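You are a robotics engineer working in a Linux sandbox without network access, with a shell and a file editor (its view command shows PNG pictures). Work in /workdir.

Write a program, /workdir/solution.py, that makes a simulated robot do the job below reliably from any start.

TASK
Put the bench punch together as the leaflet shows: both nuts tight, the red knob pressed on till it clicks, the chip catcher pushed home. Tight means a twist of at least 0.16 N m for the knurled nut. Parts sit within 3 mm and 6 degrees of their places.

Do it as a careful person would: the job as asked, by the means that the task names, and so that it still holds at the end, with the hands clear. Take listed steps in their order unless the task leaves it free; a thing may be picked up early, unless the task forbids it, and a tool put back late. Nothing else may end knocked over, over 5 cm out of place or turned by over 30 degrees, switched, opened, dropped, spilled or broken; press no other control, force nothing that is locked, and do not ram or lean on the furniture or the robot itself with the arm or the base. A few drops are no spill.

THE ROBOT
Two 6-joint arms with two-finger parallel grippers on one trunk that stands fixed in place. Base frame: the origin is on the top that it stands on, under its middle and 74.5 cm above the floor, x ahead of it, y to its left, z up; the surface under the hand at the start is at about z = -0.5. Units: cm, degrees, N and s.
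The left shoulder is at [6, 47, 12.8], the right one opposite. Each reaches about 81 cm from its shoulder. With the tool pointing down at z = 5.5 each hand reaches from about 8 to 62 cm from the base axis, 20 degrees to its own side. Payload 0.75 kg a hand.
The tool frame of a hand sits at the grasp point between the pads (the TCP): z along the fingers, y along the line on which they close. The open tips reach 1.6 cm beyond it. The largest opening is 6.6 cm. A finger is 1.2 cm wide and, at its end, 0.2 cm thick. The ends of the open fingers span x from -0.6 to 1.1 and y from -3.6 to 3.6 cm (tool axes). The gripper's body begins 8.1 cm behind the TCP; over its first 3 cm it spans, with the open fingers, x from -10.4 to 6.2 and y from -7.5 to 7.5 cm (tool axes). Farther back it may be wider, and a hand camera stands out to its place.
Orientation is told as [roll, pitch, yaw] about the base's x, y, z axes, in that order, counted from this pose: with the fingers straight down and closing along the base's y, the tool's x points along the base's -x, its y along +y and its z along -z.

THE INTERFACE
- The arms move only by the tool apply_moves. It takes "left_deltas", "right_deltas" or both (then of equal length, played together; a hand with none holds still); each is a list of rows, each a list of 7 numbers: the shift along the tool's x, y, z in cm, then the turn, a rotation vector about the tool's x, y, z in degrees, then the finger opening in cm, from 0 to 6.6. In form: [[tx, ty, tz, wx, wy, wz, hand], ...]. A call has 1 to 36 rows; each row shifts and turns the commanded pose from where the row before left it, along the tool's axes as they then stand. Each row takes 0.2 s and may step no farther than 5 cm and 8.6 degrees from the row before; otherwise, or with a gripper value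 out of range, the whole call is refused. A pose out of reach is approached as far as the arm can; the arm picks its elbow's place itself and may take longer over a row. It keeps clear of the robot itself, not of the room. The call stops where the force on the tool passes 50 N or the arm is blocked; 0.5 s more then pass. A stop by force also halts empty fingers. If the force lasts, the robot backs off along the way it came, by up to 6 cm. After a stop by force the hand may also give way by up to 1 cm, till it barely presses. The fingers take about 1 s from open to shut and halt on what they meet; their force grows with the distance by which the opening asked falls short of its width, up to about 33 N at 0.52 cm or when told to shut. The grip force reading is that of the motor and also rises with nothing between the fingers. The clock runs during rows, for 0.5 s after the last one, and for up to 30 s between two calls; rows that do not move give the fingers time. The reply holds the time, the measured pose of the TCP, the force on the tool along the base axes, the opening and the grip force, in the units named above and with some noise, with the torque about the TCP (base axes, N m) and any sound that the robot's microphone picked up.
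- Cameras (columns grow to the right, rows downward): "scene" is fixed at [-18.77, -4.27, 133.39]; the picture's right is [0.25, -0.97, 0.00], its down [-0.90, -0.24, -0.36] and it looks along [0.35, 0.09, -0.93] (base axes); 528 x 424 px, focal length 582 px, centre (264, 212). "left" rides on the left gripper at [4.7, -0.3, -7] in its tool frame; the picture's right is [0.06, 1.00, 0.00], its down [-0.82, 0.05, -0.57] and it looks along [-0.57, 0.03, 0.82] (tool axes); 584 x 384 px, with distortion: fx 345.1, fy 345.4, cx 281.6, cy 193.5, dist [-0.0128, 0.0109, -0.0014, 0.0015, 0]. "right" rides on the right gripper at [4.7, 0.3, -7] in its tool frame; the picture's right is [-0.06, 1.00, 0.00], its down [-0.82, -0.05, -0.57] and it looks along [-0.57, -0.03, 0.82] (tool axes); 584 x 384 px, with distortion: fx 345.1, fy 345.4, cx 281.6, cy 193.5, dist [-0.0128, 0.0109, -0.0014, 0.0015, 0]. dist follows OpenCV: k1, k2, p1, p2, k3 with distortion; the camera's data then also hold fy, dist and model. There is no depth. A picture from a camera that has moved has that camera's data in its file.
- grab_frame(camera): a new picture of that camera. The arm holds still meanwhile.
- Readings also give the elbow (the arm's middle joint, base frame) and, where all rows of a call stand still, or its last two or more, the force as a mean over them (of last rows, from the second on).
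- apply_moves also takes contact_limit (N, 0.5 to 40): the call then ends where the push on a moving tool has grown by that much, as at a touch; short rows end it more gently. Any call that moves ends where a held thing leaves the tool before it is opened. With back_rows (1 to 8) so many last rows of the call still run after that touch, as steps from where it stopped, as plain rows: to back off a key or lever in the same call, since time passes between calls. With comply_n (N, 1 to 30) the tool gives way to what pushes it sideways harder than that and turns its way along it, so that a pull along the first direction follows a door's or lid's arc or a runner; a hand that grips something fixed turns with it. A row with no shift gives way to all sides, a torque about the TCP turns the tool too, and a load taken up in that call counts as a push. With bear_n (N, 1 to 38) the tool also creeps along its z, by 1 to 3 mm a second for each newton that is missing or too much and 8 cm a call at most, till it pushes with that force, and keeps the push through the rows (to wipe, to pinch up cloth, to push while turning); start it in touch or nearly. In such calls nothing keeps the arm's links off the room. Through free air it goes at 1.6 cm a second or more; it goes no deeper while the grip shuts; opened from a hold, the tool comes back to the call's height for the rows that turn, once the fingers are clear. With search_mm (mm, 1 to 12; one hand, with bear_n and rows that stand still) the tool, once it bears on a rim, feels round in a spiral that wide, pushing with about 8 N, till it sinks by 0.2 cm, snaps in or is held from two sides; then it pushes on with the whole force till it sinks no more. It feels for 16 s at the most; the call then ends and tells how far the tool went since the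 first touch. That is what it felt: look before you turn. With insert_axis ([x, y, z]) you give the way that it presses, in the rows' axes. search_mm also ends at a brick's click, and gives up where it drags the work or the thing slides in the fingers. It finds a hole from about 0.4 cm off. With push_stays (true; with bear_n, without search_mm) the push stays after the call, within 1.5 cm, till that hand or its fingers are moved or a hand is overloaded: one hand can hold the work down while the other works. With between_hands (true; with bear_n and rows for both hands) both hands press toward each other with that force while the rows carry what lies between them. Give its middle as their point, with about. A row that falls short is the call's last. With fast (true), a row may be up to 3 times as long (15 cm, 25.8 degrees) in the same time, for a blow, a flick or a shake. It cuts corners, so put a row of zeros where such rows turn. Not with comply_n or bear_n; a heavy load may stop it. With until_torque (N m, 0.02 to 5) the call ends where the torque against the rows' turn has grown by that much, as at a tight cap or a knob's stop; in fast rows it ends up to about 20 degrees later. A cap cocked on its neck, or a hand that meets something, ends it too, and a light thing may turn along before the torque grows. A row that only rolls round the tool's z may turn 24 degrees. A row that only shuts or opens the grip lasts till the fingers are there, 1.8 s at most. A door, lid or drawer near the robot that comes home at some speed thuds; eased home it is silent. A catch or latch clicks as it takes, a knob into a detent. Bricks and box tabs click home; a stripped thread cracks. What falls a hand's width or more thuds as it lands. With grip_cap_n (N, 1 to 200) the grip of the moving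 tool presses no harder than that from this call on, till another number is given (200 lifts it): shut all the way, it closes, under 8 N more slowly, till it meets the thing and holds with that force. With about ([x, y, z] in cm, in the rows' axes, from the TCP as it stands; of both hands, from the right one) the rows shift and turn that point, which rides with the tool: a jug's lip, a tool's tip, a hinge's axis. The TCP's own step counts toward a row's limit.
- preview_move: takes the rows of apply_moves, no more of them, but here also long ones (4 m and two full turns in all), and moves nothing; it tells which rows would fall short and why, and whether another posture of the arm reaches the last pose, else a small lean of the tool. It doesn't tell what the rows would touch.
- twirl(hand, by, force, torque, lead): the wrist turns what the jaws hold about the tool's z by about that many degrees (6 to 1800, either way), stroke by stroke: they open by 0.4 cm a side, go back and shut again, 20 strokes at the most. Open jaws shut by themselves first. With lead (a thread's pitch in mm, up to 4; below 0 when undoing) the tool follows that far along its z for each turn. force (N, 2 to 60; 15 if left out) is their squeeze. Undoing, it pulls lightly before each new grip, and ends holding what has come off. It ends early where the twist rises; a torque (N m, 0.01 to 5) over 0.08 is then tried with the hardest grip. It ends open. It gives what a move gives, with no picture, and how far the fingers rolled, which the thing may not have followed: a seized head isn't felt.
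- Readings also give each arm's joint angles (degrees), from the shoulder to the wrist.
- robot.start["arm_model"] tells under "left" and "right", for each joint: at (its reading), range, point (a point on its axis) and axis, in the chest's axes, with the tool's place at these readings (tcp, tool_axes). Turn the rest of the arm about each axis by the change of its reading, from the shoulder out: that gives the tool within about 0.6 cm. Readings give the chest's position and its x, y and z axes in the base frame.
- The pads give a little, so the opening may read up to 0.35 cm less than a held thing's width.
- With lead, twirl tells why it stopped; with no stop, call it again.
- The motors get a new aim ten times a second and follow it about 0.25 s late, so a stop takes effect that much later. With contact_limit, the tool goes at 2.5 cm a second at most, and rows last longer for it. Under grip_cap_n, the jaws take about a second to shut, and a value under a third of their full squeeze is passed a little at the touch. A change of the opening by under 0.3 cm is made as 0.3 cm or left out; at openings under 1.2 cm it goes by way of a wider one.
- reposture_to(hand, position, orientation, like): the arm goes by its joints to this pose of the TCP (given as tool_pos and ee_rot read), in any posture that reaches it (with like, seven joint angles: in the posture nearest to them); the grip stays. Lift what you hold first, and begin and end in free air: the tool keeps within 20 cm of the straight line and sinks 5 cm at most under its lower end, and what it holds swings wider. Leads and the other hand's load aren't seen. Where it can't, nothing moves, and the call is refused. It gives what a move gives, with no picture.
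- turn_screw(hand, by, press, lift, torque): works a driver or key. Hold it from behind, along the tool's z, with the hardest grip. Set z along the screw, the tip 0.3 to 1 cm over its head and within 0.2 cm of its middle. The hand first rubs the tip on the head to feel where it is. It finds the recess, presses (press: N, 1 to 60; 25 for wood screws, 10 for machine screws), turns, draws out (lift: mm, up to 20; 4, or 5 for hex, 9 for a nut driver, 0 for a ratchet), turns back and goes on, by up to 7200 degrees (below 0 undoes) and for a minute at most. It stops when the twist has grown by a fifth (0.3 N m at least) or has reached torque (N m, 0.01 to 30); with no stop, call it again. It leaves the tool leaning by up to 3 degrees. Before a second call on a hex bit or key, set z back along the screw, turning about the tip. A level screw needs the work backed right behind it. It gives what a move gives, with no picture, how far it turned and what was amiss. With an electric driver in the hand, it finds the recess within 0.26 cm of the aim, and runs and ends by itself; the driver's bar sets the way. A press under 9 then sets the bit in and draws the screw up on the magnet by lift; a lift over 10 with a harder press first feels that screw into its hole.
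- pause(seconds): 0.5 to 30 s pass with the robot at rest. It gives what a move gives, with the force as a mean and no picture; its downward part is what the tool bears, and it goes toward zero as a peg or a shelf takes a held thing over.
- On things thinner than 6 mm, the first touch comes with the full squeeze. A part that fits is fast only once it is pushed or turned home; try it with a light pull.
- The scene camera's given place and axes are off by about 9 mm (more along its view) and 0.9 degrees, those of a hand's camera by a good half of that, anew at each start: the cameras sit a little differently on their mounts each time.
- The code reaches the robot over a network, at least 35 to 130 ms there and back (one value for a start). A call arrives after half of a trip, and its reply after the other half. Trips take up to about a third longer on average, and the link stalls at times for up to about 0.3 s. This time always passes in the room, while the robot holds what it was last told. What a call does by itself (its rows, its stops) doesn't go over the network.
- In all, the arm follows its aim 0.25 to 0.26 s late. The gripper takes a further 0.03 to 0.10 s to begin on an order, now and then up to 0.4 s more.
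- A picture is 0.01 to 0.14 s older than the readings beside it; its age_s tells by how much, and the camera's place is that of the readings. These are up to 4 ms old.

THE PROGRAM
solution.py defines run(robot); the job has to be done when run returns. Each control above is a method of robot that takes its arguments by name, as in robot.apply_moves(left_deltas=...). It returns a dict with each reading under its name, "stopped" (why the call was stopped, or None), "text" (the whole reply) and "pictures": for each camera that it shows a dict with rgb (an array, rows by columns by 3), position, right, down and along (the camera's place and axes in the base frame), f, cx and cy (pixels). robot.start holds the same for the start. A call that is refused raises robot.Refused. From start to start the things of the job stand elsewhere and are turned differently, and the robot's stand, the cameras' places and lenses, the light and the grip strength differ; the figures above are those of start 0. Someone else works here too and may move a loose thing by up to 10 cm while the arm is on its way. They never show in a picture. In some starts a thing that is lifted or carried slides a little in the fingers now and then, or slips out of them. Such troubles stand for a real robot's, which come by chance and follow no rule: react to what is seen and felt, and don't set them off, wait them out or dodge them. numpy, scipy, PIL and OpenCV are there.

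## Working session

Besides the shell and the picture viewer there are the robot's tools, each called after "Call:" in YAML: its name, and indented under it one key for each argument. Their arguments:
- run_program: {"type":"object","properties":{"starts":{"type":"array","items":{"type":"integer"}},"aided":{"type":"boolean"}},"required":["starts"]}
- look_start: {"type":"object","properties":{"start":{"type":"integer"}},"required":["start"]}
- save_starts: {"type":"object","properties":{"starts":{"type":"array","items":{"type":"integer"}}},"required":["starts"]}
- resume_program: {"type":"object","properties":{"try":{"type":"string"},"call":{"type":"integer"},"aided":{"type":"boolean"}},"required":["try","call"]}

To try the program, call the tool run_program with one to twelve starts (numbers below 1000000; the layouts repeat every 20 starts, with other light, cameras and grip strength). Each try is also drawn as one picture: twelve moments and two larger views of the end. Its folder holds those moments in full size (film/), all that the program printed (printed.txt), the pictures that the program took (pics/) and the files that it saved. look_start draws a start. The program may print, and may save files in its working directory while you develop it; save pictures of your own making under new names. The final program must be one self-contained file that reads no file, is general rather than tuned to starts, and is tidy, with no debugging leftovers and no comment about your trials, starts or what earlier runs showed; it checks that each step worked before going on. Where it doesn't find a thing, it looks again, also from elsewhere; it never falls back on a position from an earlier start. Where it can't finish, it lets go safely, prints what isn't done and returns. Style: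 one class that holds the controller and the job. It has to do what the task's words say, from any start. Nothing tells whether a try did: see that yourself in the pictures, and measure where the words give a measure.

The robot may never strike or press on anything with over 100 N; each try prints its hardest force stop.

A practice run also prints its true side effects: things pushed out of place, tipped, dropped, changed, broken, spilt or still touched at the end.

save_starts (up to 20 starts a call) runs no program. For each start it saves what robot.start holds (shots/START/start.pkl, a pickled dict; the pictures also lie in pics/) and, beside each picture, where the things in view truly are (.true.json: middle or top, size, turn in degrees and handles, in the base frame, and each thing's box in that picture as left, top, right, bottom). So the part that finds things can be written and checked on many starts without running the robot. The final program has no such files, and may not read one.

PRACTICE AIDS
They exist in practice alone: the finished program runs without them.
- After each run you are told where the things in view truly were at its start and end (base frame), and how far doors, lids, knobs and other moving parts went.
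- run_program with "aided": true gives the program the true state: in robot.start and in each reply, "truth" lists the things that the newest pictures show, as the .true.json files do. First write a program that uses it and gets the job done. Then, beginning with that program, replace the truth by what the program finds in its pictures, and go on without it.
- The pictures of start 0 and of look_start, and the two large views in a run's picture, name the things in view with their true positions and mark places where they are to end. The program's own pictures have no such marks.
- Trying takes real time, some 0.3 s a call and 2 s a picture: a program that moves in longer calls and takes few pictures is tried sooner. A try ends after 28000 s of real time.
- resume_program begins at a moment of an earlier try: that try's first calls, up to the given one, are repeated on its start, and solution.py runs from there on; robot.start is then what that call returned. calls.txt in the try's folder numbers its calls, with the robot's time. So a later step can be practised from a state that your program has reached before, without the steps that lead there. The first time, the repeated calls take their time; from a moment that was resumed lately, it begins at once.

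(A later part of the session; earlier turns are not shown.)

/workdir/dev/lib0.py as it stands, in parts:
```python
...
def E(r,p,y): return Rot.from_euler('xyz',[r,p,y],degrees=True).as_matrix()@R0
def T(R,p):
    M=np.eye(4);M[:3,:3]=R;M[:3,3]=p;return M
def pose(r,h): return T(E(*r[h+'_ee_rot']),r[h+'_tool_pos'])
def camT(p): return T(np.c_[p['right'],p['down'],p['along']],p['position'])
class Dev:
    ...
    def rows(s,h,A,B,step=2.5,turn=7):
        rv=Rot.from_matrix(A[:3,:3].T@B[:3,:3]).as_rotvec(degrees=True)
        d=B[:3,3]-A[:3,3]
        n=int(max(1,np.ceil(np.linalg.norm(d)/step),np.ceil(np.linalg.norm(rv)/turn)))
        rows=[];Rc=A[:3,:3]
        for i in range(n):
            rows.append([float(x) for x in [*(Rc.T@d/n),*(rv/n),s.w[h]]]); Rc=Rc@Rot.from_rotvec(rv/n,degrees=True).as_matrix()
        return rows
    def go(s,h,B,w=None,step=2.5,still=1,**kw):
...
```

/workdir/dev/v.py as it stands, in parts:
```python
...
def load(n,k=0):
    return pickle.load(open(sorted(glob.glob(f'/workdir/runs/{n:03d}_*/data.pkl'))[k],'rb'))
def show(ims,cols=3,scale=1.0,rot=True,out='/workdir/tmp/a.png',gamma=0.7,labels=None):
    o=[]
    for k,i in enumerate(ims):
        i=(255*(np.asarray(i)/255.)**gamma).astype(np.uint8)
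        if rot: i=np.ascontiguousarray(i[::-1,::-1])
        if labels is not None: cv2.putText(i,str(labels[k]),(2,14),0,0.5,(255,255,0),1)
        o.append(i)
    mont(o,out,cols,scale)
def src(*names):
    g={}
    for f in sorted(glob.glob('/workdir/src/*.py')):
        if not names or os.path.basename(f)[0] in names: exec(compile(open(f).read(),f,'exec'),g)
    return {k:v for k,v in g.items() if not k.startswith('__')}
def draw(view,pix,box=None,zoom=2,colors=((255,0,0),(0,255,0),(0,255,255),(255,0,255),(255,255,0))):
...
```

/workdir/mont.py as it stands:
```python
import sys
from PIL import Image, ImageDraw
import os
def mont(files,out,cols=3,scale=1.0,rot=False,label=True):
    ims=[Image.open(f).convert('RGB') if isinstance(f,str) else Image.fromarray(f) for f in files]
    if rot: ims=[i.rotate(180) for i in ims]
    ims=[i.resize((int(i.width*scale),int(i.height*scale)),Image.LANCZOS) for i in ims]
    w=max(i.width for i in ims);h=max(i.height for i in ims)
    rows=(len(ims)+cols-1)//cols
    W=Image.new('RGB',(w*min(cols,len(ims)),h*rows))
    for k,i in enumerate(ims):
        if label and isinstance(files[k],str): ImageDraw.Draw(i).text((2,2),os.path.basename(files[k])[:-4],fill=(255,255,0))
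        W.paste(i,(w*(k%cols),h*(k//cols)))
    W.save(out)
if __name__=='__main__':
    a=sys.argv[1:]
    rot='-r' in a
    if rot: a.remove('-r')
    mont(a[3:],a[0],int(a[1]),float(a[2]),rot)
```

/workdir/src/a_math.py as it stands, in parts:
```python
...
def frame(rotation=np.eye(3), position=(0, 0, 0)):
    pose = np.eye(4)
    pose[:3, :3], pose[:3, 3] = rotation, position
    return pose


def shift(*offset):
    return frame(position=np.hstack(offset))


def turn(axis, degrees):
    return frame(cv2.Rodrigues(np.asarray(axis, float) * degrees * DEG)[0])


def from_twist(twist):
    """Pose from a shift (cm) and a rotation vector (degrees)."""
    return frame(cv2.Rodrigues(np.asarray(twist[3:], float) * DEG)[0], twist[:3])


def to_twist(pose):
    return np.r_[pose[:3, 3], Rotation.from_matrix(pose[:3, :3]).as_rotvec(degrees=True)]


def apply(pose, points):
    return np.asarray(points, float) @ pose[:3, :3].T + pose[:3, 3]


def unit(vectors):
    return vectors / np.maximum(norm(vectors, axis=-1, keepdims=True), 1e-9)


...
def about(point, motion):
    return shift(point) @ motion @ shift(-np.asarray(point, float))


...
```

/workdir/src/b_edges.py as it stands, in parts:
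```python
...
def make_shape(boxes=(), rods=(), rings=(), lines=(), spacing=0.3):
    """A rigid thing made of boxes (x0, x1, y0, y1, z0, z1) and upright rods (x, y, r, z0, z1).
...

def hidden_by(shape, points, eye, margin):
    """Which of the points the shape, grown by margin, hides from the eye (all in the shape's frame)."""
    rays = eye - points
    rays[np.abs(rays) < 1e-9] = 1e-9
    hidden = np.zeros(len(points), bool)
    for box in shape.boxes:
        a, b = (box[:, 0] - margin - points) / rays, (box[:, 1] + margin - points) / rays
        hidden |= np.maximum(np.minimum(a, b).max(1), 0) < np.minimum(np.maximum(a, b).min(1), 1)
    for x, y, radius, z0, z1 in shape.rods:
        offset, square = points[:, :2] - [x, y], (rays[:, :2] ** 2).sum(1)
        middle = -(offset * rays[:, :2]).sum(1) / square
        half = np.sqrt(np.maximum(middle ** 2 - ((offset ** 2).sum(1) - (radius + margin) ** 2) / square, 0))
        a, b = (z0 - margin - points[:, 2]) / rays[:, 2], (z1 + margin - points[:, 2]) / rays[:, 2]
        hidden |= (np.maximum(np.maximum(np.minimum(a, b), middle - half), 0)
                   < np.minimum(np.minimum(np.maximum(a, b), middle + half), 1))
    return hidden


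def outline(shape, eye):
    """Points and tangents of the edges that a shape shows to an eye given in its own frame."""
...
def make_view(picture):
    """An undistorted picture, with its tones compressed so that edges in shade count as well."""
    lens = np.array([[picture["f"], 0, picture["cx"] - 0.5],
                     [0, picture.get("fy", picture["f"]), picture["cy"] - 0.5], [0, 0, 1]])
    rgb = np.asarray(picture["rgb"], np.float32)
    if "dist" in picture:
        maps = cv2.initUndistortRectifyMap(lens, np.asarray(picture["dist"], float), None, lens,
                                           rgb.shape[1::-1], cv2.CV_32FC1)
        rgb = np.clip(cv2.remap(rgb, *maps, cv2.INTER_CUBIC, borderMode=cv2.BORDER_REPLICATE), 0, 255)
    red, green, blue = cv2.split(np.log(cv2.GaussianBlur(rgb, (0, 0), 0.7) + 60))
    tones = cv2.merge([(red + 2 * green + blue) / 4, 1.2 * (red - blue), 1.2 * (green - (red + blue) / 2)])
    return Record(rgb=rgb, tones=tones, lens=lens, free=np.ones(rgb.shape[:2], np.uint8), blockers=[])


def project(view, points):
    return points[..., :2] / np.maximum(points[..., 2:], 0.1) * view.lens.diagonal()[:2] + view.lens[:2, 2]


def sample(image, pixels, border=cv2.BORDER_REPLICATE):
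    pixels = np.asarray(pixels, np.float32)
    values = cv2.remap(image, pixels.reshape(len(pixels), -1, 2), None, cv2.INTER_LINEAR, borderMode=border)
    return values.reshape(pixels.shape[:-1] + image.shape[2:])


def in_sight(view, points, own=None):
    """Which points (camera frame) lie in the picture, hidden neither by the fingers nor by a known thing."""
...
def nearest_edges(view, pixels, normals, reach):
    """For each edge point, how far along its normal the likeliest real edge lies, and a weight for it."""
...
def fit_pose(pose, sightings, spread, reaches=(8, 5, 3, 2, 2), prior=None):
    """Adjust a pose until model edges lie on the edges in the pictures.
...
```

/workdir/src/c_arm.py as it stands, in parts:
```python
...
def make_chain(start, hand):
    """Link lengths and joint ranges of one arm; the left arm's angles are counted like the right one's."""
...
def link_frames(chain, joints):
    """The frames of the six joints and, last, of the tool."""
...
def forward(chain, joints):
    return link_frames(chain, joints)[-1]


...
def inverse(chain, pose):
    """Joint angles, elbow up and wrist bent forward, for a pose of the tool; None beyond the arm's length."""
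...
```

View /workdir/tmp/a.png

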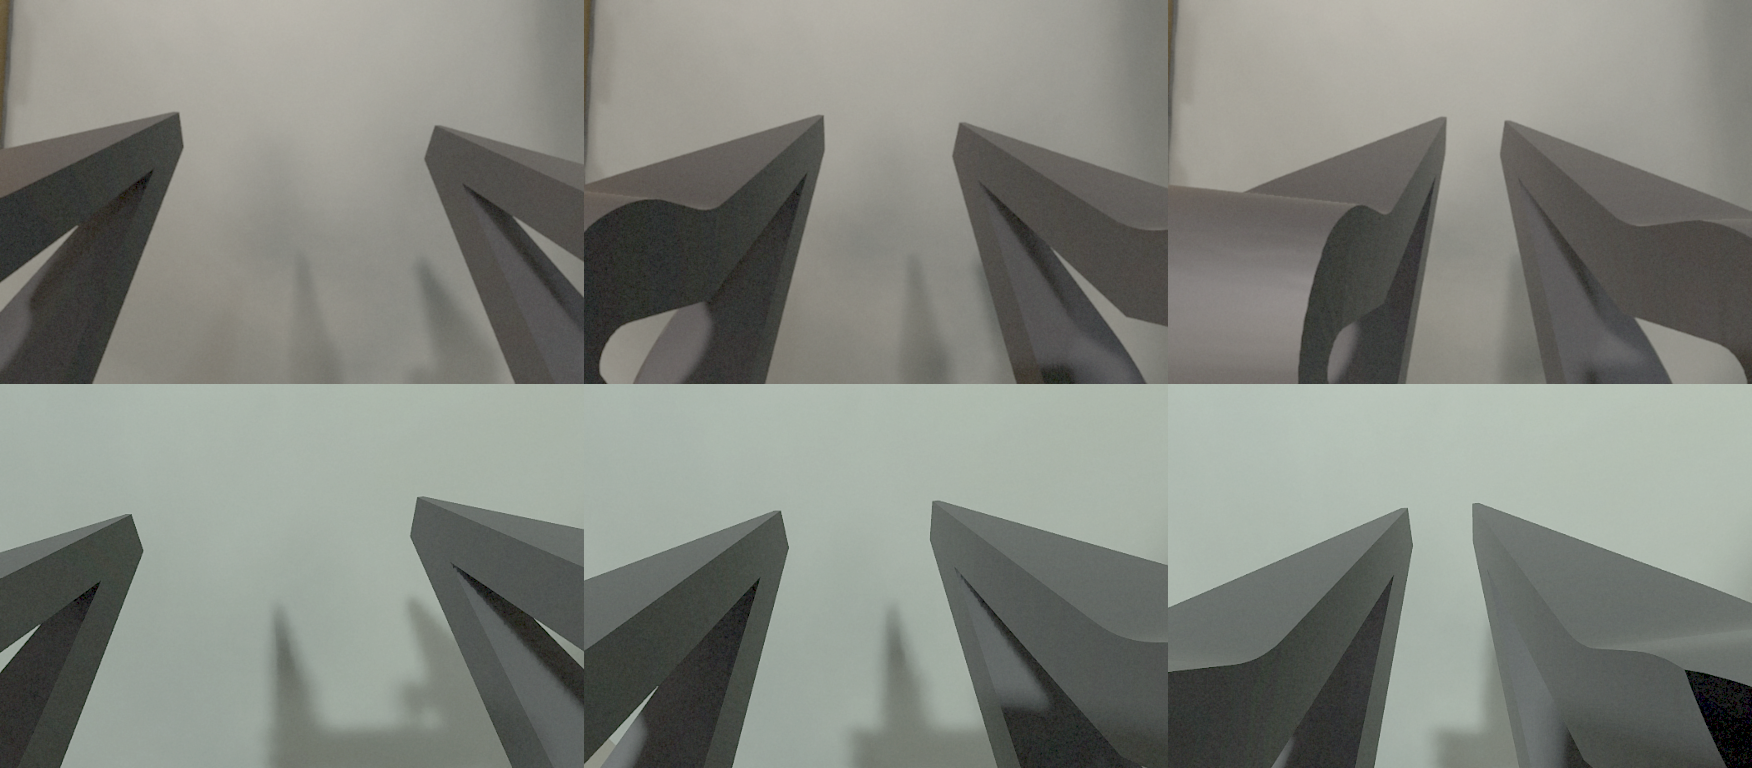

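```bash
cd /workdir/dev && cat > ba.py <<'EOF'
from v import *
globals().update(src('a','b','c'))
import scipy.sparse as sp
def raw_outline(shape,eye):
    g=outline.__globals__;hb=g['hidden_by'];g['hidden_by']=lambda s,p,e,m:np.zeros(len(p),bool)
    try: return outline(shape,eye)
    finally: g['hidden_by']=hb
def bundle(par,poses,obs,priors=None,reaches=(5,3,2,2,2),fixed=(),psig=0.5,verbose=True):
    """obs: (view, shape_fn(par), camera_from_shape_fn(poses), pose keys); priors: key->(pose,spread)"""
    names=[k for k in par if k not in fixed];keys=list(poses);p0=dict(par);N=len(names)+6*len(keys)
    for reach in reaches:
        cache={};rows=[]
        for V,fn,cf,ks in obs:
            if fn not in cache: cache[fn]=[fn(**par)]+[fn(**{**par,k:par[k]+1e-6}) for k in names]
            S=cache[fn];C=cf(poses);eye=inv(C)[:3,3]
            pts,tan=raw_outline(S[0],eye);loc=apply(C,pts)
            m=~hidden_by(S[0],pts,eye,-.015)&in_sight(V,loc)
            if not m.any(): continue
            px=project(V,loc[m]);n=unit(project(V,loc[m]+.01*tan[m]@C[:3,:3].T)-px)[:,::-1]*[-1,1]
            gap,w=nearest_edges(V,px,n,reach);J=np.zeros((len(px),N))
            for i,s in enumerate(S[1:]):
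                q=raw_outline(s,eye)[0]
                if len(q)==len(pts): J[:,i]=((project(V,apply(C,q[m]))-px)*n).sum(1)/1e-6
            for k in ks:
                for a in range(6):
                    C2=cf({**poses,k:poses[k]@from_twist(np.eye(6)[a]*1e-5)})
                    J[:,len(names)+6*keys.index(k)+a]=((project(V,apply(C2,pts[m]))-px)*n).sum(1)/1e-5
            rows.append((sp.csr_matrix(J),gap,w))
        J=sp.vstack([r[0] for r in rows]).tocsr();gap=np.hstack([r[1] for r in rows]);w=np.hstack([r[2] for r in rows])
        st=np.r_[np.ones(len(names))/psig**2,np.ones(6*len(keys))*1e-2];off=np.r_[[par[k]-p0[k] for k in names],np.zeros(6*len(keys))]
        for k,(P,s) in (priors or {}).items():
            i=len(names)+6*keys.index(k);st[i:i+6]=1/np.array(s,float)**2;off[i:i+6]=to_twist(inv(P)@poses[k])
        x=np.zeros(N)
        for sc in np.maximum(np.array([1,.5,.3,.2,.2])*reach,.5):
            t=w/(1+((gap-J@x)/sc)**2)**2/max(1,reach/3)**2
            H=(J.T@J.multiply(t[:,None])).toarray()+np.diag(st);x=np.linalg.solve(H,J.T@(t*gap)-st*off)
        par={**par,**{k:par[k]+x[i] for i,k in enumerate(names)}}
        poses={k:poses[k]@from_twist(x[len(names)+6*i:][:6]) for i,k in enumerate(keys)}
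    e=(gap-J@x)[w>.5]
    if verbose: print('mad',np.median(np.abs(e)).round(3),'in',(np.abs(e)<1).mean().round(2),', '.join(f'{k}={v:.3f}' for k,v in par.items()))
    return par,poses
EOF
cat > fing.py <<'EOF'
from ba import *
import functools
par=dict(xa=.5,xb=-.5,zt=1.6,g=0.0,gb=0.,gc=0.1,xc1=-2.0,xc2=-2.0,t=.12,yd1=1.2,yd2=1.2,xe=1.5,zh=0.2,xh=-0.05)
@functools.cache
def fn(w):
    def f(xa,xb,zt,g,gb,gc,xc1,xc2,t,yd1,yd2,xe,zh,xh):
        L=[]
        for s,xc,yd in ((-1,xc1,yd1),(1,xc2,yd2)):
            A=(xa,s*(w/2+g),zt);B=(xb,s*(w/2+g+gb),zt)
            L+=[(A,B),(B,(xc,s*(w/2+gc),-3)),((xa,s*(w/2+g+t),zt),(xe,s*(w/2+yd),-1.4))]
        return make_shape(lines=L,spacing=.1)
    return f
obs=[];poses={};pri={};Vs=[]
for k in (0,1):
    D=load(5,k)
    for p in D['pics']:
        if p['tag']!='fing': continue
        h=p['cam'];key=(k,h);w=p['r'][h+'_width']
        M=inv(camT(p))@pose(p['r'],h)
        V=make_view(p)
        if key not in poses:
            pri[key]=(M,[.3,.3,.3,.3,.3,.3])
            best=max((fit_pose(M@shift(x,y,z),[(V,Record(shape=fn(w)(**par)),np.eye(4),np.eye(4))],[1,1,1,1,1,1],(20,12,8,4,3)) for x in(-.5,0,.5) for y in(-.5,0,.5) for z in (-.4,.4)),key=lambda r:r.share)
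            poses[key]=best.pose;print(key,best.share,to_twist(inv(M)@best.pose))
        obs.append((V,fn(w),lambda P,key=key:P[key],[key]))
par,poses=bundle(par,poses,obs,pri,(15,10,8,5,3,2,2,2),fixed=('zt','xe'))
for k in poses: print(k,to_twist(inv(pri[k][0])@poses[k]))
show([draw(o[0],[project(o[0],apply(o[2](poses),o[1](**par).points))],(100,90,400,200),2) for o in [obs[i] for i in(0,5,8,16)]],2,rot=False)
EOF
python3 fing.py
```

```text
(0, 'left') 0.41448945 [ 0.188  0.166  0.98  -3.061 -2.375 -1.145]
(0, 'right') 0.45253292 [ 0.658 -0.663 -0.556 -2.111 -1.603 -0.326]
(1, 'left') 0.45025915 [-0.325 -0.617 -0.459  2.434 -1.304 -0.336]
(1, 'right') 0.36813188 [ 0.21   0.113 -0.42  -2.788 -1.845  0.08 ]
mad 0.141 in 0.98 xa=0.890, xb=-0.089, zt=1.600, g=-0.004, gb=-0.003, gc=0.459, xc1=-1.743, xc2=-1.765, t=0.196, yd1=1.513, yd2=1.516, xe=1.500, zh=0.200, xh=-0.050
(0, 'left') [ 0.408  0.65  -0.346 -0.515 -0.294 -0.474]
(0, 'right') [ 0.573 -0.26  -1.14  -0.11   0.257 -0.105]
(1, 'left') [-1.012 -0.412  0.405  0.063  0.018 -0.442]
(1, 'right') [-0.208  0.16   0.21  -0.418  0.017 -0.129]
```

View /workdir/tmp/a.png

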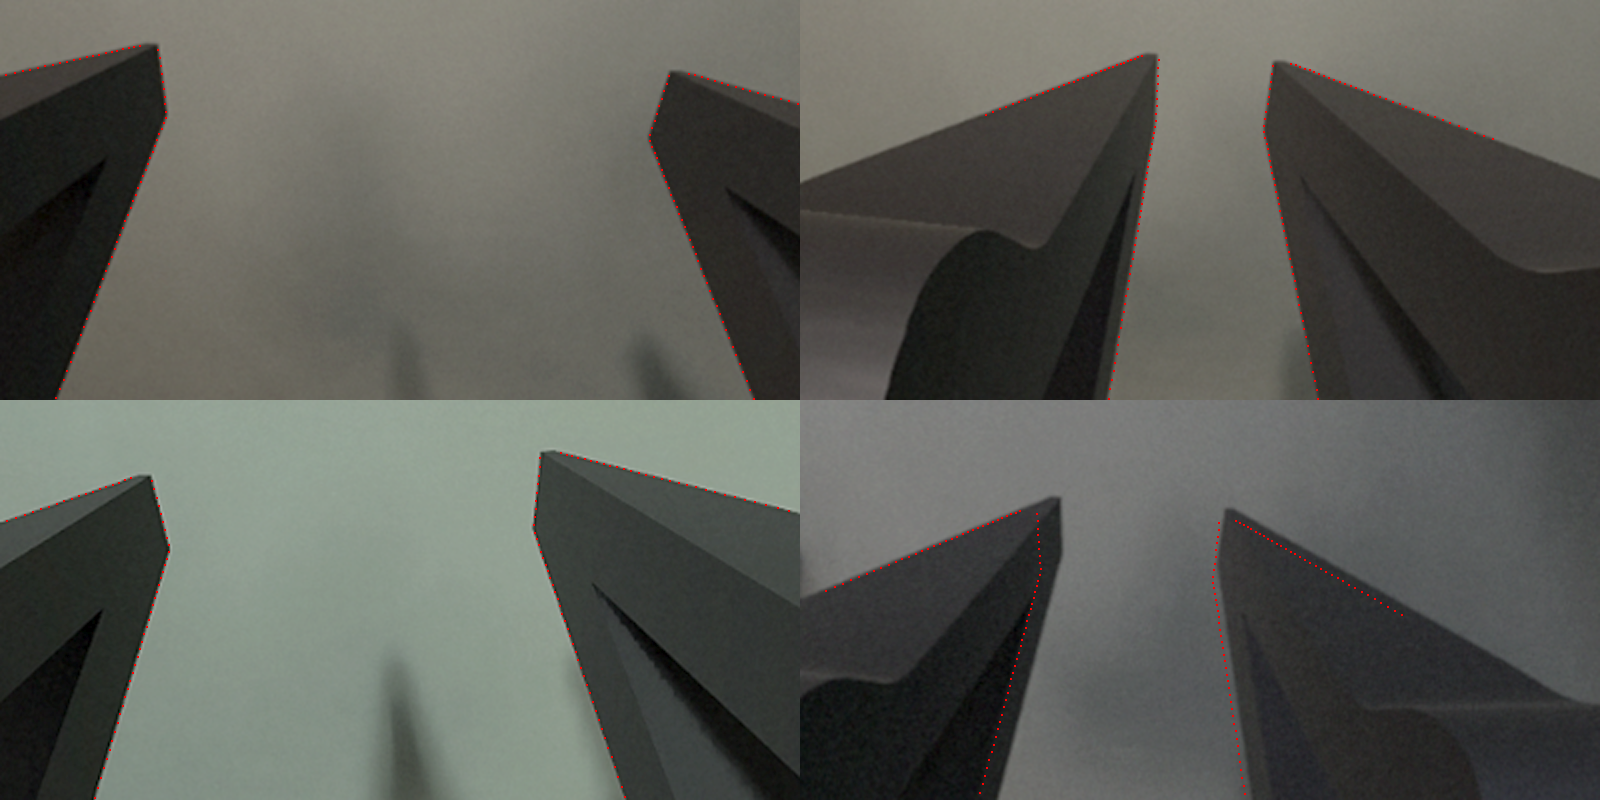

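```bash
cd /workdir && cat >> src/b_edges.py <<'EOF'


def edge_field(view, blur):
    """Thin edges as vectors at twice their angle, smeared out by blur pixels, for coarse matching."""
    if not view.fields:
        gx, gy = (cv2.Scharr(view.tones, -1, i, 1 - i, scale=1 / 32) for i in (1, 0))
        doubled = np.dstack([(gx * gx - gy * gy).sum(2), 2 * (gx * gy).sum(2)])
        strength = np.sqrt(norm(doubled, axis=2))
        angle = np.arctan2(doubled[..., 1], doubled[..., 0]) / 2
        grid, across = np.dstack(np.indices(angle.shape)[::-1]), np.dstack([np.cos(angle), np.sin(angle)])
        near = np.maximum(*(sample(strength, grid + side * across) for side in (-1, 1)))
        far = np.minimum(*(sample(strength, grid + side * across) for side in (-3, 3)))
        crest = (strength >= near) * np.sqrt(np.clip((strength - far - 0.008) / 0.04, 0, 1))
        view.fields[0] = (unit(doubled) * crest[..., None]).astype(np.float32)
    if blur not in view.fields:
        view.fields[blur] = cv2.GaussianBlur(view.fields[0], (0, 0), blur) * blur * 2.5
    return view.fields[blur]


def match_poses(view, points, tangents, poses, blur):
    """How well edge points meet the picture's edges at each of many poses: (sum of fits, points in sight)."""
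    field, sums, counts = edge_field(view, blur), [], []
    for batch in np.array_split(np.asarray(poses, np.float32), 1 + len(poses) // 2000):
        rotations = batch[:, :3, :3].transpose(0, 2, 1)
        local, run = np.float32(points) @ rotations + batch[:, None, :3, 3], np.float32(tangents) @ rotations
        pixels = project(view, local)
        seen = (sample(view.free, pixels, cv2.BORDER_CONSTANT) > 0) & (local[..., 2] > 2)
        du, dv = (run[..., i] * local[..., 2] - run[..., 2] * local[..., i] for i in (0, 1))
        found = sample(field, pixels)
        fits = (found[..., 0] * (dv * dv - du * du) - found[..., 1] * 2 * du * dv) / (du * du + dv * dv + 1e-9)
        sums.append((np.minimum(fits, 1) * seen).sum(1))
        counts.append(seen.sum(1))
    return np.hstack(sums), np.hstack(counts)


def shifts(xs, ys, zs=(0,)):
    """All poses that shift by a combination of the given values."""
    offsets = np.stack(np.meshgrid(xs, ys, zs, indexing="ij"), -1).reshape(-1, 3)
    poses = np.tile(np.eye(4), (len(offsets), 1, 1))
    poses[:, :3, 3] = offsets
    return poses


def span(limit, step):
    return np.arange(-round(limit / step), round(limit / step) + 1) * step
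EOF
sed -i 's/blockers=\[\])/blockers=[], fields={})/' src/b_edges.py
cd dev; python3 - <<'EOF'
s=open('fing.py').read()
s=s.replace("par=dict(xa=.5,xb=-.5,zt=1.6,g=0.0,gb=0.,gc=0.1,xc1=-2.0,xc2=-2.0,t=.12,yd1=1.2,yd2=1.2,","par=dict(xa=.85,xb=-.13,zt=1.6,g=0.0,gb=0.,gc=0.46,xc1=-1.8,xc2=-1.8,t=.19,yd1=1.5,yd2=1.5,")
a=s.index("obs=[]")
s=s[:a]+'''
obs=[];poses={};pri={};pics=[]
for k in (0,1):
    for p in load(5,k)['pics']:
        if p['tag']=='fing': pics.append(((2*k,p['cam']),p,p['r']))
for k in range(20):
    if k in(0,2): continue
    s=pickle.load(open(f'../shots/{k}/start.pkl','rb'))
    for h in SIDES: pics.append(((k,h),s['pictures'][h],s))
for key,p,r in pics:
    h=key[1];w=r[h+'_width']
    M=inv(camT(p))@pose(r,h);V=make_view(p)
    if key not in poses:
        pri[key]=(M,[.4,.4,.4,.3,.3,.3]);S=fn(w)(**par)
        C=M@shifts(span(1.6,.08),span(1.6,.08),span(2,.2))
        a,n=match_poses(V,S.points[::3],S.tangents[::3],C,2.5);poses[key]=C[a.argmax()];V.fields={}
        print(key,(a.max()/n[a.argmax()]).round(2),end=' ')
    obs.append((V,fn(w),lambda P,key=key:P[key],[key]))
par,poses=bundle(par,poses,obs,pri,(8,5,3,2,2,2),fixed=('zh','xh'))
e=np.array([to_twist(pri[k][0]@inv(poses[k])) for k in poses]);print(e.mean(0),e.std(0),np.abs(e).max(0));print(e[:4])
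e=np.array([inv(pri[k][0])[:3,3] for k in poses]);print('given',e.mean(0),e.std(0))
e=np.array([inv(poses[k])[:3,3] for k in poses]);print('true',e.mean(0),e.std(0),e.min(0),e.max(0))
print(set((p['f'],p['cx'],p['cy']) for _,p,_ in pics))
pickle.dump(poses,open('../tmp/mounts.pkl','wb'))
'''
open('fing.py','w').write(s)
EOF
time python3 fing.py
```

```text
(0, 'left') 0.82 (0, 'right') 0.86 (2, 'left') 0.89 (2, 'right') 0.94 (1, 'left') 0.83 (1, 'right') 0.84 (3, 'left') 0.86 (3, 'right') 0.87 (4, 'left') 0.9 (4, 'right') 0.91 (5, 'left') 0.85 (5, 'right') 0.84 (6, 'left') 0.86 (6, 'right') 0.91 (7, 'left') 0.85 (7, 'right') 0.83 (8, 'left') 0.83 (8, 'right') 0.85 (9, 'left') 0.81 (9, 'right') 0.82 (10, 'left') 0.87 (10, 'right') 0.84 (11, 'left') 0.88 (11, 'right') 0.83 (12, 'left') 0.9 (12, 'right') 0.8 (13, 'left') 0.89 (13, 'right') 0.92 (14, 'left') 0.87 (14, 'right') 0.85 (15, 'left') 0.83 (15, 'right') 0.91 (16, 'left') 0.87 (16, 'right') 0.93 (17, 'left') 0.93 (17, 'right') 0.86 (18, 'left') 0.82 (18, 'right') 0.81 (19, 'left') 0.85 (19, 'right') 0.85 mad 0.098 in 1.0 xa=0.870, xb=-0.107, zt=1.539, g=-0.004, gb=-0.004, gc=0.451, xc1=-1.750, xc2=-1.760, t=0.187, yd1=1.481, yd2=1.478, xe=1.460, zh=0.200, xh=-0.050
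[ 0.148 -0.006 -0.002 -0.005  0.005 -0.022] [0.336 0.342 0.637 0.209 0.296 0.284] [0.956 0.896 2.107 0.49  0.715 0.693]
[[-0.573  0.221  0.447  0.422 -0.715  0.098]
 [ 0.316 -0.156  1.212 -0.138 -0.171  0.032]
 [ 0.242 -0.25  -2.107 -0.165  0.439 -0.544]
 [-0.103  0.028 -0.332  0.067 -0.439 -0.132]]
given [ 4.708 -0.047 -7.012] [0.098 0.202 0.119]
true [ 4.706  0.1   -7.01 ] [0.448 0.457 0.491] [ 3.749 -0.78  -8.247] [ 5.654  0.832 -5.896]
{(345.1, 281.6, 193.5)}
real	0m6.601s
user	0m6.855s
sys	0m0.925s
```

```bash
cd /workdir && cat >> src/c_arm.py <<'EOF'


def finger_edges(width):
    """The edges of both fingers that the hand's own camera sees, in the tool frame."""
    lines = np.array([[(0.87, 0, 1.54), (-0.107, 0, 1.54)], [(-0.107, 0, 1.54), (-1.755, 0.455, -3)],
                      [(0.87, 0.185, 1.54), (1.46, 1.482, -1.4)]]) + EY * width / 2
    return Record(shape=make_shape(lines=np.vstack([lines, lines * [1, -1, 1]]), spacing=0.12))


def mask_fingers(view, camera_from_tool, width):
    blade = [(0.87, 0, 1.54), (-0.11, 0, 1.54), (0.87, 0.19, 1.54), (-2.3, 0.6, -4.5), (1.95, 2.56, -3.85),
             (1.95, 0.55, -3.85), (-2.3, 3, -4.5)]
    knuckle = list(itertools.product((1.0, 2.85), (0.5, 3.2), (-3.85, -5.2)))
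    for corners, side in ((blade, 1), (blade, -1), (knuckle, -1)):
        pixels = project(view, apply(camera_from_tool, (corners + EY * width / 2) * [1, side, 1]))
        hull = cv2.convexHull(np.round(pixels).astype(np.int32))
        cv2.fillConvexPoly(view.free, hull, 0)
        cv2.polylines(view.free, [hull], True, 0, 7)
EOF
cd dev; cat > ba1.py <<'EOF'
from ba import *
mounts=pickle.load(open('../tmp/mounts.pkl','rb'))
par=dict(z0=.5,z1=2.65,z2=3.35,z3=4.35,xh=4,xp=10.16,xi=9.05,xo=11.4,yf=-2,yb=2.85,yd=-3.05,xd=11.8,xm=6,xs=5.5,yk=1.3,ye=5,yg=-5,rh=.7,rp=.4,zt=11.9,rt=.33,zb=0)
def base(z0,z1,z2,z3,xh,xp,xi,xo,yf,yb,yd,xd,xm,xs,yk,ye,yg,rh,rp,zt,rt,zb):
    s=make_shape(boxes=[(-xd,xd,yg,ye,zb,z0),(-xd,-xm,yg,ye,z0,z1),(xm,xd,yg,ye,z0,z1),(-xm,xm,3,ye,z0,z1),(-xm,-xs,-3.9,3,z0,z1),(xs,xm,-3.9,3,z0,z1),(-xd,xd,yd,ye,z1,z2),(-xo,-xi,yf,yb,z2,z3),(xi,xo,yf,yb,z2,z3),(-xi,xi,yk,yb,z2,z3)],rods=[(-xp,0,rp,z3,zt),(xp,0,rp,z3,zt)],rings=[(-xh,0,rh,z2),(xh,0,rh,z2)])
    m=~((np.abs(s.points[:,0])>5.3)&(np.abs(s.points[:,0])<6.3)&(s.points[:,1]>-4.9)&(s.points[:,1]<-3.8));s.points=s.points[m];s.tangents=s.tangents[m]
    return s
th=Record(shape=base(**par))
obs=[];poses={};meta={}
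for k in (0,1):
  D=load(5,k);bt=[t for t in D['start']['truth'] if 'base' in t['name']][0]
  B=shift(*bt['centre'][:2],bt['centre'][2]-5.97)@turn(EZ,bt['yaw'])
  for i,p in enumerate(D['pics']):
    if p['tag'] in('fing','grip'): continue
    h=p['cam'];V=make_view(p);M=mounts[2*k,h];mask_fingers(V,M,6.6)
    C=M@inv(pose(p['r'],h))@B
    S=th.shape;pts,tan=outline(S,inv(C)[:3,3])
    Cs=np.concatenate([shifts(span(2.5,.3),span(2.5,.3),span(1,1))@about(C[:3,3],turn(EZ,a))@C for a in span(4,2)])
    a,n=match_poses(V,pts[::5],tan[::5],Cs,2.5);V.fields={}
    r=fit_pose(Cs[a.argmax()],[(V,th,np.eye(4),np.eye(4))],[2,2,2,4,4,4],(12,8,5,3,2,2))
    print(round(float(r.share),2),end=' ')
    if r.share<.45: continue
    del V.rgb
    poses[k,i]=r.pose;obs.append((V,base,lambda P,key=(k,i):P[key],[(k,i)]));meta[k,i]=dict(h=h,r=p['r'],tag=p['tag'],cmd=p['cmd'],B=B,M=M,k=k,camT=camT(p))
print()
par,poses=bundle(par,poses,obs,None,(4,3,2,2,2),fixed=('xh','zb','rt'))
for k in poses: meta[k]['C']=poses[k]
pickle.dump(meta,open('../tmp/basefit.pkl','wb'))
EOF
time python3 ba1.py
```

```text
0.71 0.79 0.7 0.79 0.78 0.71 0.79 0.69 0.77 0.76 0.88 0.61 0.84 0.77 0.84 0.78 0.79 0.7 0.6 0.78 0.76 0.61 0.77 0.68 0.74 0.77 0.78 0.68 0.79 0.65 0.75 0.66 0.75 0.64 0.7 0.75 0.71 0.74 0.75 0.61 0.68 0.86 0.77 0.63 0.75 0.76 0.77 0.77 0.76 0.75 0.72 0.71 0.72 0.73 0.76 0.74 0.72 0.72 0.74 0.73 0.73 0.73 0.73 0.74 0.72 0.73 0.74 0.74 0.72 0.72 0.7 0.73 0.7 0.7 0.73 0.74 0.72 0.74 0.74 0.74 0.63 0.76 0.7 0.74 0.69 0.73 0.59 0.76 0.69 0.78 0.71 0.76 0.78 0.76 0.74 0.76 0.75 0.76 0.71 0.69 0.69 0.89 0.73 0.68 0.76 0.7 0.63 0.68 0.65 0.74 0.79 0.66 0.67 0.78 0.77 0.73 0.69 0.75 0.79 0.73 0.73 0.74 0.75 0.69 0.67 0.66 0.66 0.63 0.68 0.69 0.65 0.64 0.65 0.66 0.67 0.65 0.64 0.66 0.64 0.67 0.65 0.64 0.64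 0.62 0.66 0.67 0.64 0.64 0.62 0.68 0.7 0.69 0.7 0.69 0.72 0.7 0.65 0.66 0.68 0.68 
mad 0.238 in 0.93 z0=0.000, z1=2.323, z2=3.113, z3=4.159, xh=4.000, xp=10.225, xi=9.159, xo=11.480, yf=-1.959, yb=2.959, yd=-3.001, xd=11.779, xm=6.019, xs=5.598, yk=1.328, ye=4.976, yg=-4.980, rh=0.718, rp=0.388, zt=11.496, rt=0.330, zb=0.000
real	0m30.644s
user	0m30.440s
sys	0m1.824s
```

```bash
cd /workdir/dev; sed -i 's/^par=dict(z0.*/par=dict(z0=.6,z1=2.8,z2=3.6,z3=4.6,xh=4,xp=10.2,xi=9.15,xo=11.45,yf=-1.96,yb=2.96,yd=-3.0,xd=11.8,xm=6,xs=5.6,yk=1.33,ye=5,yg=-5,rh=.72,rp=.39,zt=11.9,rt=.33,zb=0)/; s/rings=\[(-xh,0,rh,z2),(xh,0,rh,z2)\]/rings=[(-xh,0,rh,z2),(xh,0,rh,z2),(xp,0,rt,zt+.08),(-xp,0,rt,zt+.08)]/; s/fixed=(.xh.,.zb.,.rt.)/fixed=("xh","z2")/; s/    print(round(float(r.share),2),end=. .)/    pass/' ba1.py; python3 ba1.py
cat > err.py <<'EOF'
from ba import *
meta=pickle.load(open('../tmp/basefit.pkl','rb'))
st=load(4)['start']
np.set_printoptions(precision=2,linewidth=220,sign=' ',floatmode='fixed')
for k in(0,1):
  for h in SIDES:
    c=make_chain(st,h)
    L=[m for m in meta.values() if m['k']==k and m['h']==h and m['tag']=='base']
    for m in L:
        m['read']=pose(m['r'],h);m['true']=m['B']@inv(m['C'])@m['M'];m['q']=inverse(c,m['read'])
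        F=link_frames(c,m['q'])
        ms=[(1,F[2][:3,3]*.5+F[1][:3,3]*.5,.8),(2,F[3][:3,3]*.6+F[2][:3,3]*.4,.75),(4,apply(F[6],[0,0,-11]),.85)]
        m['g']=np.array([sum(np.cross(p-F[j][:3,3],-EZ*w*.0981)@F[j][:3,JOINT_AXES[j]] for l,p,w in ms if l>=j) for j in range(6)])
    e=np.array([np.r_[m['true'][:3,3]-m['read'][:3,3],to_twist(m['true']@inv(m['read']))[3:]] for m in L])
    print(k,h,'mean',e.mean(0),'sd',e.std(0))
    for mode in (0,1,2):
        def res(x):
            o=[]
            for m in L:
                P=forward(c,m['q']+x[:6]+(mode>0)*x[6:12]*m['g']+(mode>1)*x[24:30]*np.tanh(m['g']/.05))@from_twist(x[12:18])
                C=m['M']@inv(P)@m['B']@from_twist(x[18:24])
                o.append(to_twist(inv(C)@m['C'])/[.05,.05,.05,.2,.2,.2])
            return np.r_[np.ravel(o),x/np.r_[[3]*6,[2]*6,[.1]*3,[.3]*3,[.05]*3,.02,.02,.3,[1]*6]]
        r=least_squares(res,np.zeros(30),loss='soft_l1');f=r.fun[:-30].reshape(-1,6)*[.05,.05,.05,.2,.2,.2]
        print('  ',mode,'res',f.std(0),'off',r.x[:6],'flex',r.x[7:11],'lash',r.x[25:29]);
    print('     tool',r.x[12:18],'base',r.x[18:24])
EOF
python3 err.py
```

```text
mad 0.241 in 0.92 z0=0.482, z1=2.813, z2=3.600, z3=4.645, xh=4.000, xp=10.223, xi=9.160, xo=11.472, yf=-1.958, yb=2.960, yd=-2.999, xd=11.780, xm=6.017, xs=5.593, yk=1.329, ye=4.978, yg=-4.977, rh=0.719, rp=0.386, zt=11.927, rt=0.400, zb=0.482
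0 left mean [-0.25 -0.31  0.16 -1.50  0.33  1.56] sd [ 0.12  0.06  0.12  0.37  0.40  0.37]
   0 res [ 0.02  0.03  0.04  0.17  0.19  0.10] off [-0.16 -0.15 -0.06 -0.82 -0.92 -1.60] flex [ 0.00  0.00  0.00  0.00] lash [ 0.00  0.00  0.00  0.00]
   1 res [ 0.02  0.03  0.04  0.16  0.17  0.09] off [-0.12 -0.54 -0.41 -0.82 -0.99 -1.57] flex [ 0.05  0.14 -0.13 -0.27] lash [ 0.00  0.00  0.00  0.00]
   2 res [ 0.02  0.03  0.04  0.16  0.17  0.09] off [-0.13 -0.47 -0.43 -0.81 -0.99 -1.56] flex [ 0.05  0.15 -0.15  0.02] lash [-0.05 -0.05  0.00 -0.06]
     tool [-0.01  0.01 -0.04  0.13  0.04 -0.01] base [-0.05  0.10  0.01 -0.00 -0.00 -0.23]
0 right mean [ 0.09 -0.07  0.09 -0.30  0.02 -2.00] sd [ 0.08  0.06  0.12  0.68  0.50  0.33]
   0 res [ 0.02  0.02  0.03  0.15  0.13  0.06] off [ 0.08 -0.12 -0.18 -0.68  0.48  2.18] flex [-0.00 -0.00  0.00  0.00] lash [ 0.00  0.00  0.00  0.00]
   1 res [ 0.02  0.02  0.03  0.15  0.13  0.06] off [ 0.09 -0.06 -0.74 -0.69  0.49  2.19] flex [ 0.00  0.13 -0.13 -0.16] lash [ 0.00  0.00  0.00  0.00]
   2 res [ 0.02  0.02  0.02  0.15  0.13  0.06] off [ 0.10 -0.04 -0.67 -0.69  0.49  2.19] flex [ 0.00  0.13 -0.19 -0.24] lash [-0.00 -0.07  0.02  0.02]
     tool [-0.02 -0.01  0.06 -0.17 -0.02  0.02] base [ 0.01  0.04 -0.00  0.00  0.01  0.07]
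1 left mean [ 0.15  0.04  0.24  1.61 -1.90 -3.85] sd [ 0.35  0.25  0.32  0.75  1.25  0.57]
   0 res [ 0.06  0.09  0.13  0.73  0.75  0.10] off [-0.55  0.13 -0.40  1.89  0.79  3.33] flex [ 0.00 -0.00  0.00 -0.00] lash [ 0.00  0.00  0.00  0.00]
   1 res [ 0.06  0.08  0.12  0.73  0.74  0.08] off [-0.56  0.54  0.15  1.90  0.74  3.30] flex [-0.04 -0.17 -0.37 -0.22] lash [ 0.00  0.00  0.00  0.00]
   2 res [ 0.06  0.08  0.12  0.73  0.74  0.08] off [-0.56  0.50  0.15  1.90  0.74  3.31] flex [-0.04 -0.18 -0.33 -0.11] lash [ 0.05  0.02 -0.01 -0.03]
     tool [-0.02 -0.02 -0.15  0.11 -0.12  0.02] base [-0.11 -0.02 -0.02  0.01 -0.00  0.44]
1 right mean [-0.15  0.26  0.30 -0.16 -0.70  0.94] sd [ 0.10  0.13  0.18  0.42  0.51  0.19]
   0 res [ 0.03  0.05  0.06  0.36  0.22  0.08] off [ 0.45  0.36 -0.76 -0.63  0.12 -1.21] flex [ 0.00  0.00 -0.00  0.00] lash [ 0.00  0.00  0.00  0.00]
   1 res [ 0.03  0.05  0.04  0.37  0.23  0.08] off [ 0.46 -0.01 -0.86 -0.64  0.10 -1.20] flex [ 0.03  0.06 -0.02 -0.01] lash [ 0.00  0.00  0.00  0.00]
   2 res [ 0.03  0.04  0.04  0.36  0.23  0.08] off [ 0.46 -0.02 -0.89 -0.64  0.10 -1.17] flex [ 0.04  0.09 -0.23 -0.23] lash [-0.00 -0.10  0.08  0.05]
     tool [ 0.01  0.04 -0.07 -0.13  0.03 -0.01] base [ 0.01  0.00 -0.07  0.01  0.00  0.48]
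```

```bash
cd /workdir/dev; cat > err2.py <<'EOF'
from ba import *
meta=pickle.load(open('../tmp/basefit.pkl','rb'))
st=load(4)['start']
np.set_printoptions(precision=2,linewidth=220,sign=' ',floatmode='fixed')
c=make_chain(st,'right')
for k in(0,1):
    L=[m for m in meta.values() if m['k']==k and m['tag']!='base']
    e=np.array([(m['B']@inv(m['C'])@m['M']@shift(0,0,12))[:3,3]-(pose(m['r'],'right')@shift(0,0,12))[:3,3] for m in L]);e-=e.mean(0)
    q=np.array([inverse(c,pose(m['r'],'right'))-inverse(c,m['cmd']) for m in L])
    e=e@turn(EZ,inverse(c,L[0]['cmd'])[0])[:3,:3]
    print('sd',e.std(0))
    for j,s,a in((4,0,0),(3,12,1),(1,24,2)):
        print(j,'lag',q[s:s+12,j]);print('  err',e[s:s+12,a])
for (k,i),m in meta.items():
    if k==1 and m['tag']=='base' and m['h']=='left': print(i,to_twist(m['B']@inv(m['C'])@m['M']@inv(pose(m['r'],m['h'])))[3:].round(1),end='')
EOF
python3 err2.py
```

```text
sd [ 0.01  0.01  0.02]
4 lag [ 0.14  1.15  0.70  0.99  0.84  1.52  1.25  0.63  1.60  0.79  1.42  1.31]
  err [ 0.01 -0.01  0.01  0.01 -0.00 -0.02  0.01 -0.00 -0.00 -0.01 -0.03  0.00]
3 lag [-0.58 -0.64 -0.46 -0.16 -0.04 -0.13 -0.23  0.10 -0.00 -0.30 -0.42 -0.72]
  err [-0.01  0.00  0.02  0.02 -0.01 -0.00  0.01 -0.00 -0.03 -0.03 -0.02 -0.02]
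1 lag [ 0.74  0.51  0.60  0.94  1.61  1.77  2.22  1.80  2.24  1.36  0.89  0.27]
  err [ 0.01  0.02  0.00  0.01  0.02 -0.00  0.02  0.01  0.01 -0.01 -0.00  0.01]
sd [ 0.01  0.01  0.01]
4 lag [-0.49 -0.42 -0.05  0.46  0.15  0.46 -0.27 -0.34  0.20 -0.10 -0.39 -0.63]
  err [ 0.00 -0.01  0.01  0.02 -0.01  0.00 -0.01 -0.01 -0.01 -0.00 -0.02  0.01]
3 lag [-0.81 -0.87 -0.88 -0.58 -0.45 -0.63 -0.33 -0.74 -0.39 -0.69 -0.79 -0.87]
  err [-0.01  0.01  0.00  0.00  0.00 -0.00 -0.00  0.00  0.00  0.00 -0.01  0.00]
1 lag [-0.22 -0.45 -0.30  0.19  0.67  1.10  1.34  1.31  1.07  0.53  0.09 -0.18]
  err [-0.02 -0.02 -0.00  0.01 -0.01  0.01 -0.02  0.01  0.01  0.01 -0.02 -0.00]
0 [ 1.20 -1.40 -3.70]1 [ 1.10 -1.10 -4.60]2 [ 1.10 -0.70 -4.30]3 [ 1.60 -2.60 -3.50]4 [ 1.40 -0.50 -3.60]5 [ 1.20 -2.20 -3.70]6 [ 0.20 -5.20 -2.70]7 [ 2.30 -0.60 -3.00]8 [ 1.80 -2.70 -4.30]9 [ 3.30 -3.30 -2.90]10 [ 2.70 -2.50 -4.30]11 [ 1.60 -3.20 -3.80]12 [ 2.60 -1.60 -4.30]13 [ 0.60 -1.60 -4.40]14 [ 0.60 -0.70 -4.40]15 [ 1.20 -0.60 -4.40]16 [ 2.20 -2.40 -3.80]17 [ 1.90 -1.40 -4.00]18 [ 1.30 -2.50 -4.30]19 [ 1.40 -2.00 -3.80]20 [ 1.50 -3.40 -4.20]21 [ 2.50  0.50 -2.60]
```

```bash
cd /workdir/dev; cat > fr.py <<'EOF'
from ba import *
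np.set_printoptions(precision=1,linewidth=250,sign=' ',floatmode='fixed')
for k in (0,1):
  D=load(5,k)
  for h in SIDES:
    L=[l for l in D['log'] if l['h']==h and not l.get('tag')][:26]
    e=np.array([np.r_[10*(pose(l['r'],h)[:3,3]-l['cmd'][:3,3]),to_twist(pose(l['r'],h)@inv(l['cmd']))[3:]] for l in L])
    if k==0: print(k,h);print(e.T)
EOF
python3 fr.py; cat ../runs/005*/printed.txt | head
```

```text
0 left
[[ 3.3  0.1  1.5  0.6 -3.0  3.9 -2.4  3.2 -2.9  0.5  0.2 -2.2  1.2 -0.0  3.0 -4.2  0.0  2.3 -1.3  1.8 -1.6 -3.0  2.7 -0.7  0.4 -2.3]
 [-1.5  4.4  3.7 -3.0  0.2  0.9  0.1 -0.3 -0.8  2.9 -3.0 -1.1  2.9 -3.0 -0.0  2.1  3.1  3.0 -3.1  3.1  0.6 -0.1  2.9 -2.6 -2.0 -6.4]
 [-0.4 -0.9 -1.7 -2.4 -0.3 -4.7 -7.9 -3.6  0.3 -3.2 -4.2 -6.6 -1.3 -8.3 -2.8 -2.8 -1.4 -0.6 -4.3 -2.7 -1.2 -0.5 -2.8 -6.0 -1.2 -6.2]
 [-0.6  0.3  0.4  0.5  0.3  0.9  1.1  0.8  0.4  0.9  0.6  1.0  0.7  1.1  0.5  0.5  0.5  0.4  0.6  0.3  0.4  0.4  0.7  1.1 -0.4 -1.4]
 [-0.4  0.1  0.1  0.0  0.2 -0.5  0.6 -0.6 -0.3 -0.2 -0.2  0.3 -0.2  0.0 -0.3 -0.4 -0.1 -0.3  0.2 -0.3 -0.2  0.0 -0.4 -0.2 -0.3  0.4]
 [ 0.1  0.3  0.5 -0.3 -0.1 -0.3  0.1 -0.1 -0.2  0.1  0.0 -0.8  0.1 -0.1  0.5 -1.0  0.6 -0.1 -0.0  0.4 -0.5 -0.1 -0.2 -0.2 -0.2  0.1]]
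0 right
[[ 1.6  0.5 -1.4  1.7  1.9  0.2 -0.4 -2.3  1.8 -2.2 -3.1 -3.4  2.2 -4.4  4.8  1.0  1.7  0.8  1.2  1.8  1.9 -3.0 -0.9  3.3  4.3  3.2]
 [ 0.7 -3.3  2.8 -2.8 -3.3 -1.8  5.2 -0.2  0.5  3.1  1.2  1.5  0.8  0.2  1.3 -1.9 -0.9  3.6  1.6  1.4 -2.8  0.8  2.1 -0.5  0.9 -0.1]
 [-0.9 -1.3 -0.6 -0.5  0.2  1.0 -5.5  1.1  1.4 -7.1  1.4  0.4 -4.4  0.6 -3.6 -0.3  0.3 -6.9 -6.2 -4.1 -0.9  1.1 -7.2  0.4 -0.6  0.2]
 [ 1.0 -0.7  0.2 -0.3 -0.2 -0.5 -0.4 -0.1  0.3 -1.0  0.0 -0.2 -0.6 -0.1 -0.4  0.1 -0.2 -0.8 -0.6 -0.7 -0.2 -0.6 -0.9 -0.3  0.2 -0.3]
 [ 0.1 -0.3  0.3 -0.4 -0.0 -0.0  0.4 -0.1 -0.2 -0.0  0.1  0.2  0.3  0.2 -0.2  0.2 -0.0  0.5  0.4 -0.2  0.0 -0.5  0.7 -0.0 -0.2 -0.1]
 [ 0.1  0.1  0.1  0.0  0.1 -0.3  0.2  0.5 -0.6  0.8  0.0 -0.0 -0.0  0.1  0.3 -0.4  0.1  0.6 -0.7  0.1 -0.7  0.8 -0.0  0.1  0.0  0.0]]
```

```bash
cd /workdir
cat > solution.py <<'EOF'
import sys; sys.path.insert(0,'/workdir/dev')
from v import *
globals().update(src('a','b','c'))
def run(robot):
    d=Dev(robot)
    d.go('left',T(E(0,0,0),[30,35,24]))
    h='right';c=make_chain(robot.start,h)
    d.go(h,T(E(0,0,0),[30,-5,18]))
    def t(name,rows,n):
        o=[]
        for i in range(n):
            r=robot.apply_moves(right_deltas=[list(x)+[6.6] for x in rows]);o.append(np.r_[r['right_tool_pos'],inverse(c,pose(r,h))[[1,2,4]],r['right_wrist_force'][1]])
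        o=np.array(o);o[:,:6]-=o[0,:6]
        print(name)
        for k,nm in enumerate('x y z q2 q4 q6 Fy'.split()):
            if k: print('  ',nm,' '.join('%5.2f'%v for v in o[:,k]))
    Z=[0]*6
    t('zero',[Z],8)
    t('tiny rot',[[0,0,0,0,0,.01]],8)
    t('down .1',[[0,0,.1,0,0,0]],22)
    t('down .1 + still',[[0,0,.1,0,0,0],Z,Z],14)
    t('down .5 slow',[[0,0,.05,0,0,0]]*10,10)
    t('y .05',[[0,0.05,0,0,0,0]],26)
    t('roll .15',[[0,0,0,0.15,0,0]],20)
EOF
```

```text
(no output)
```

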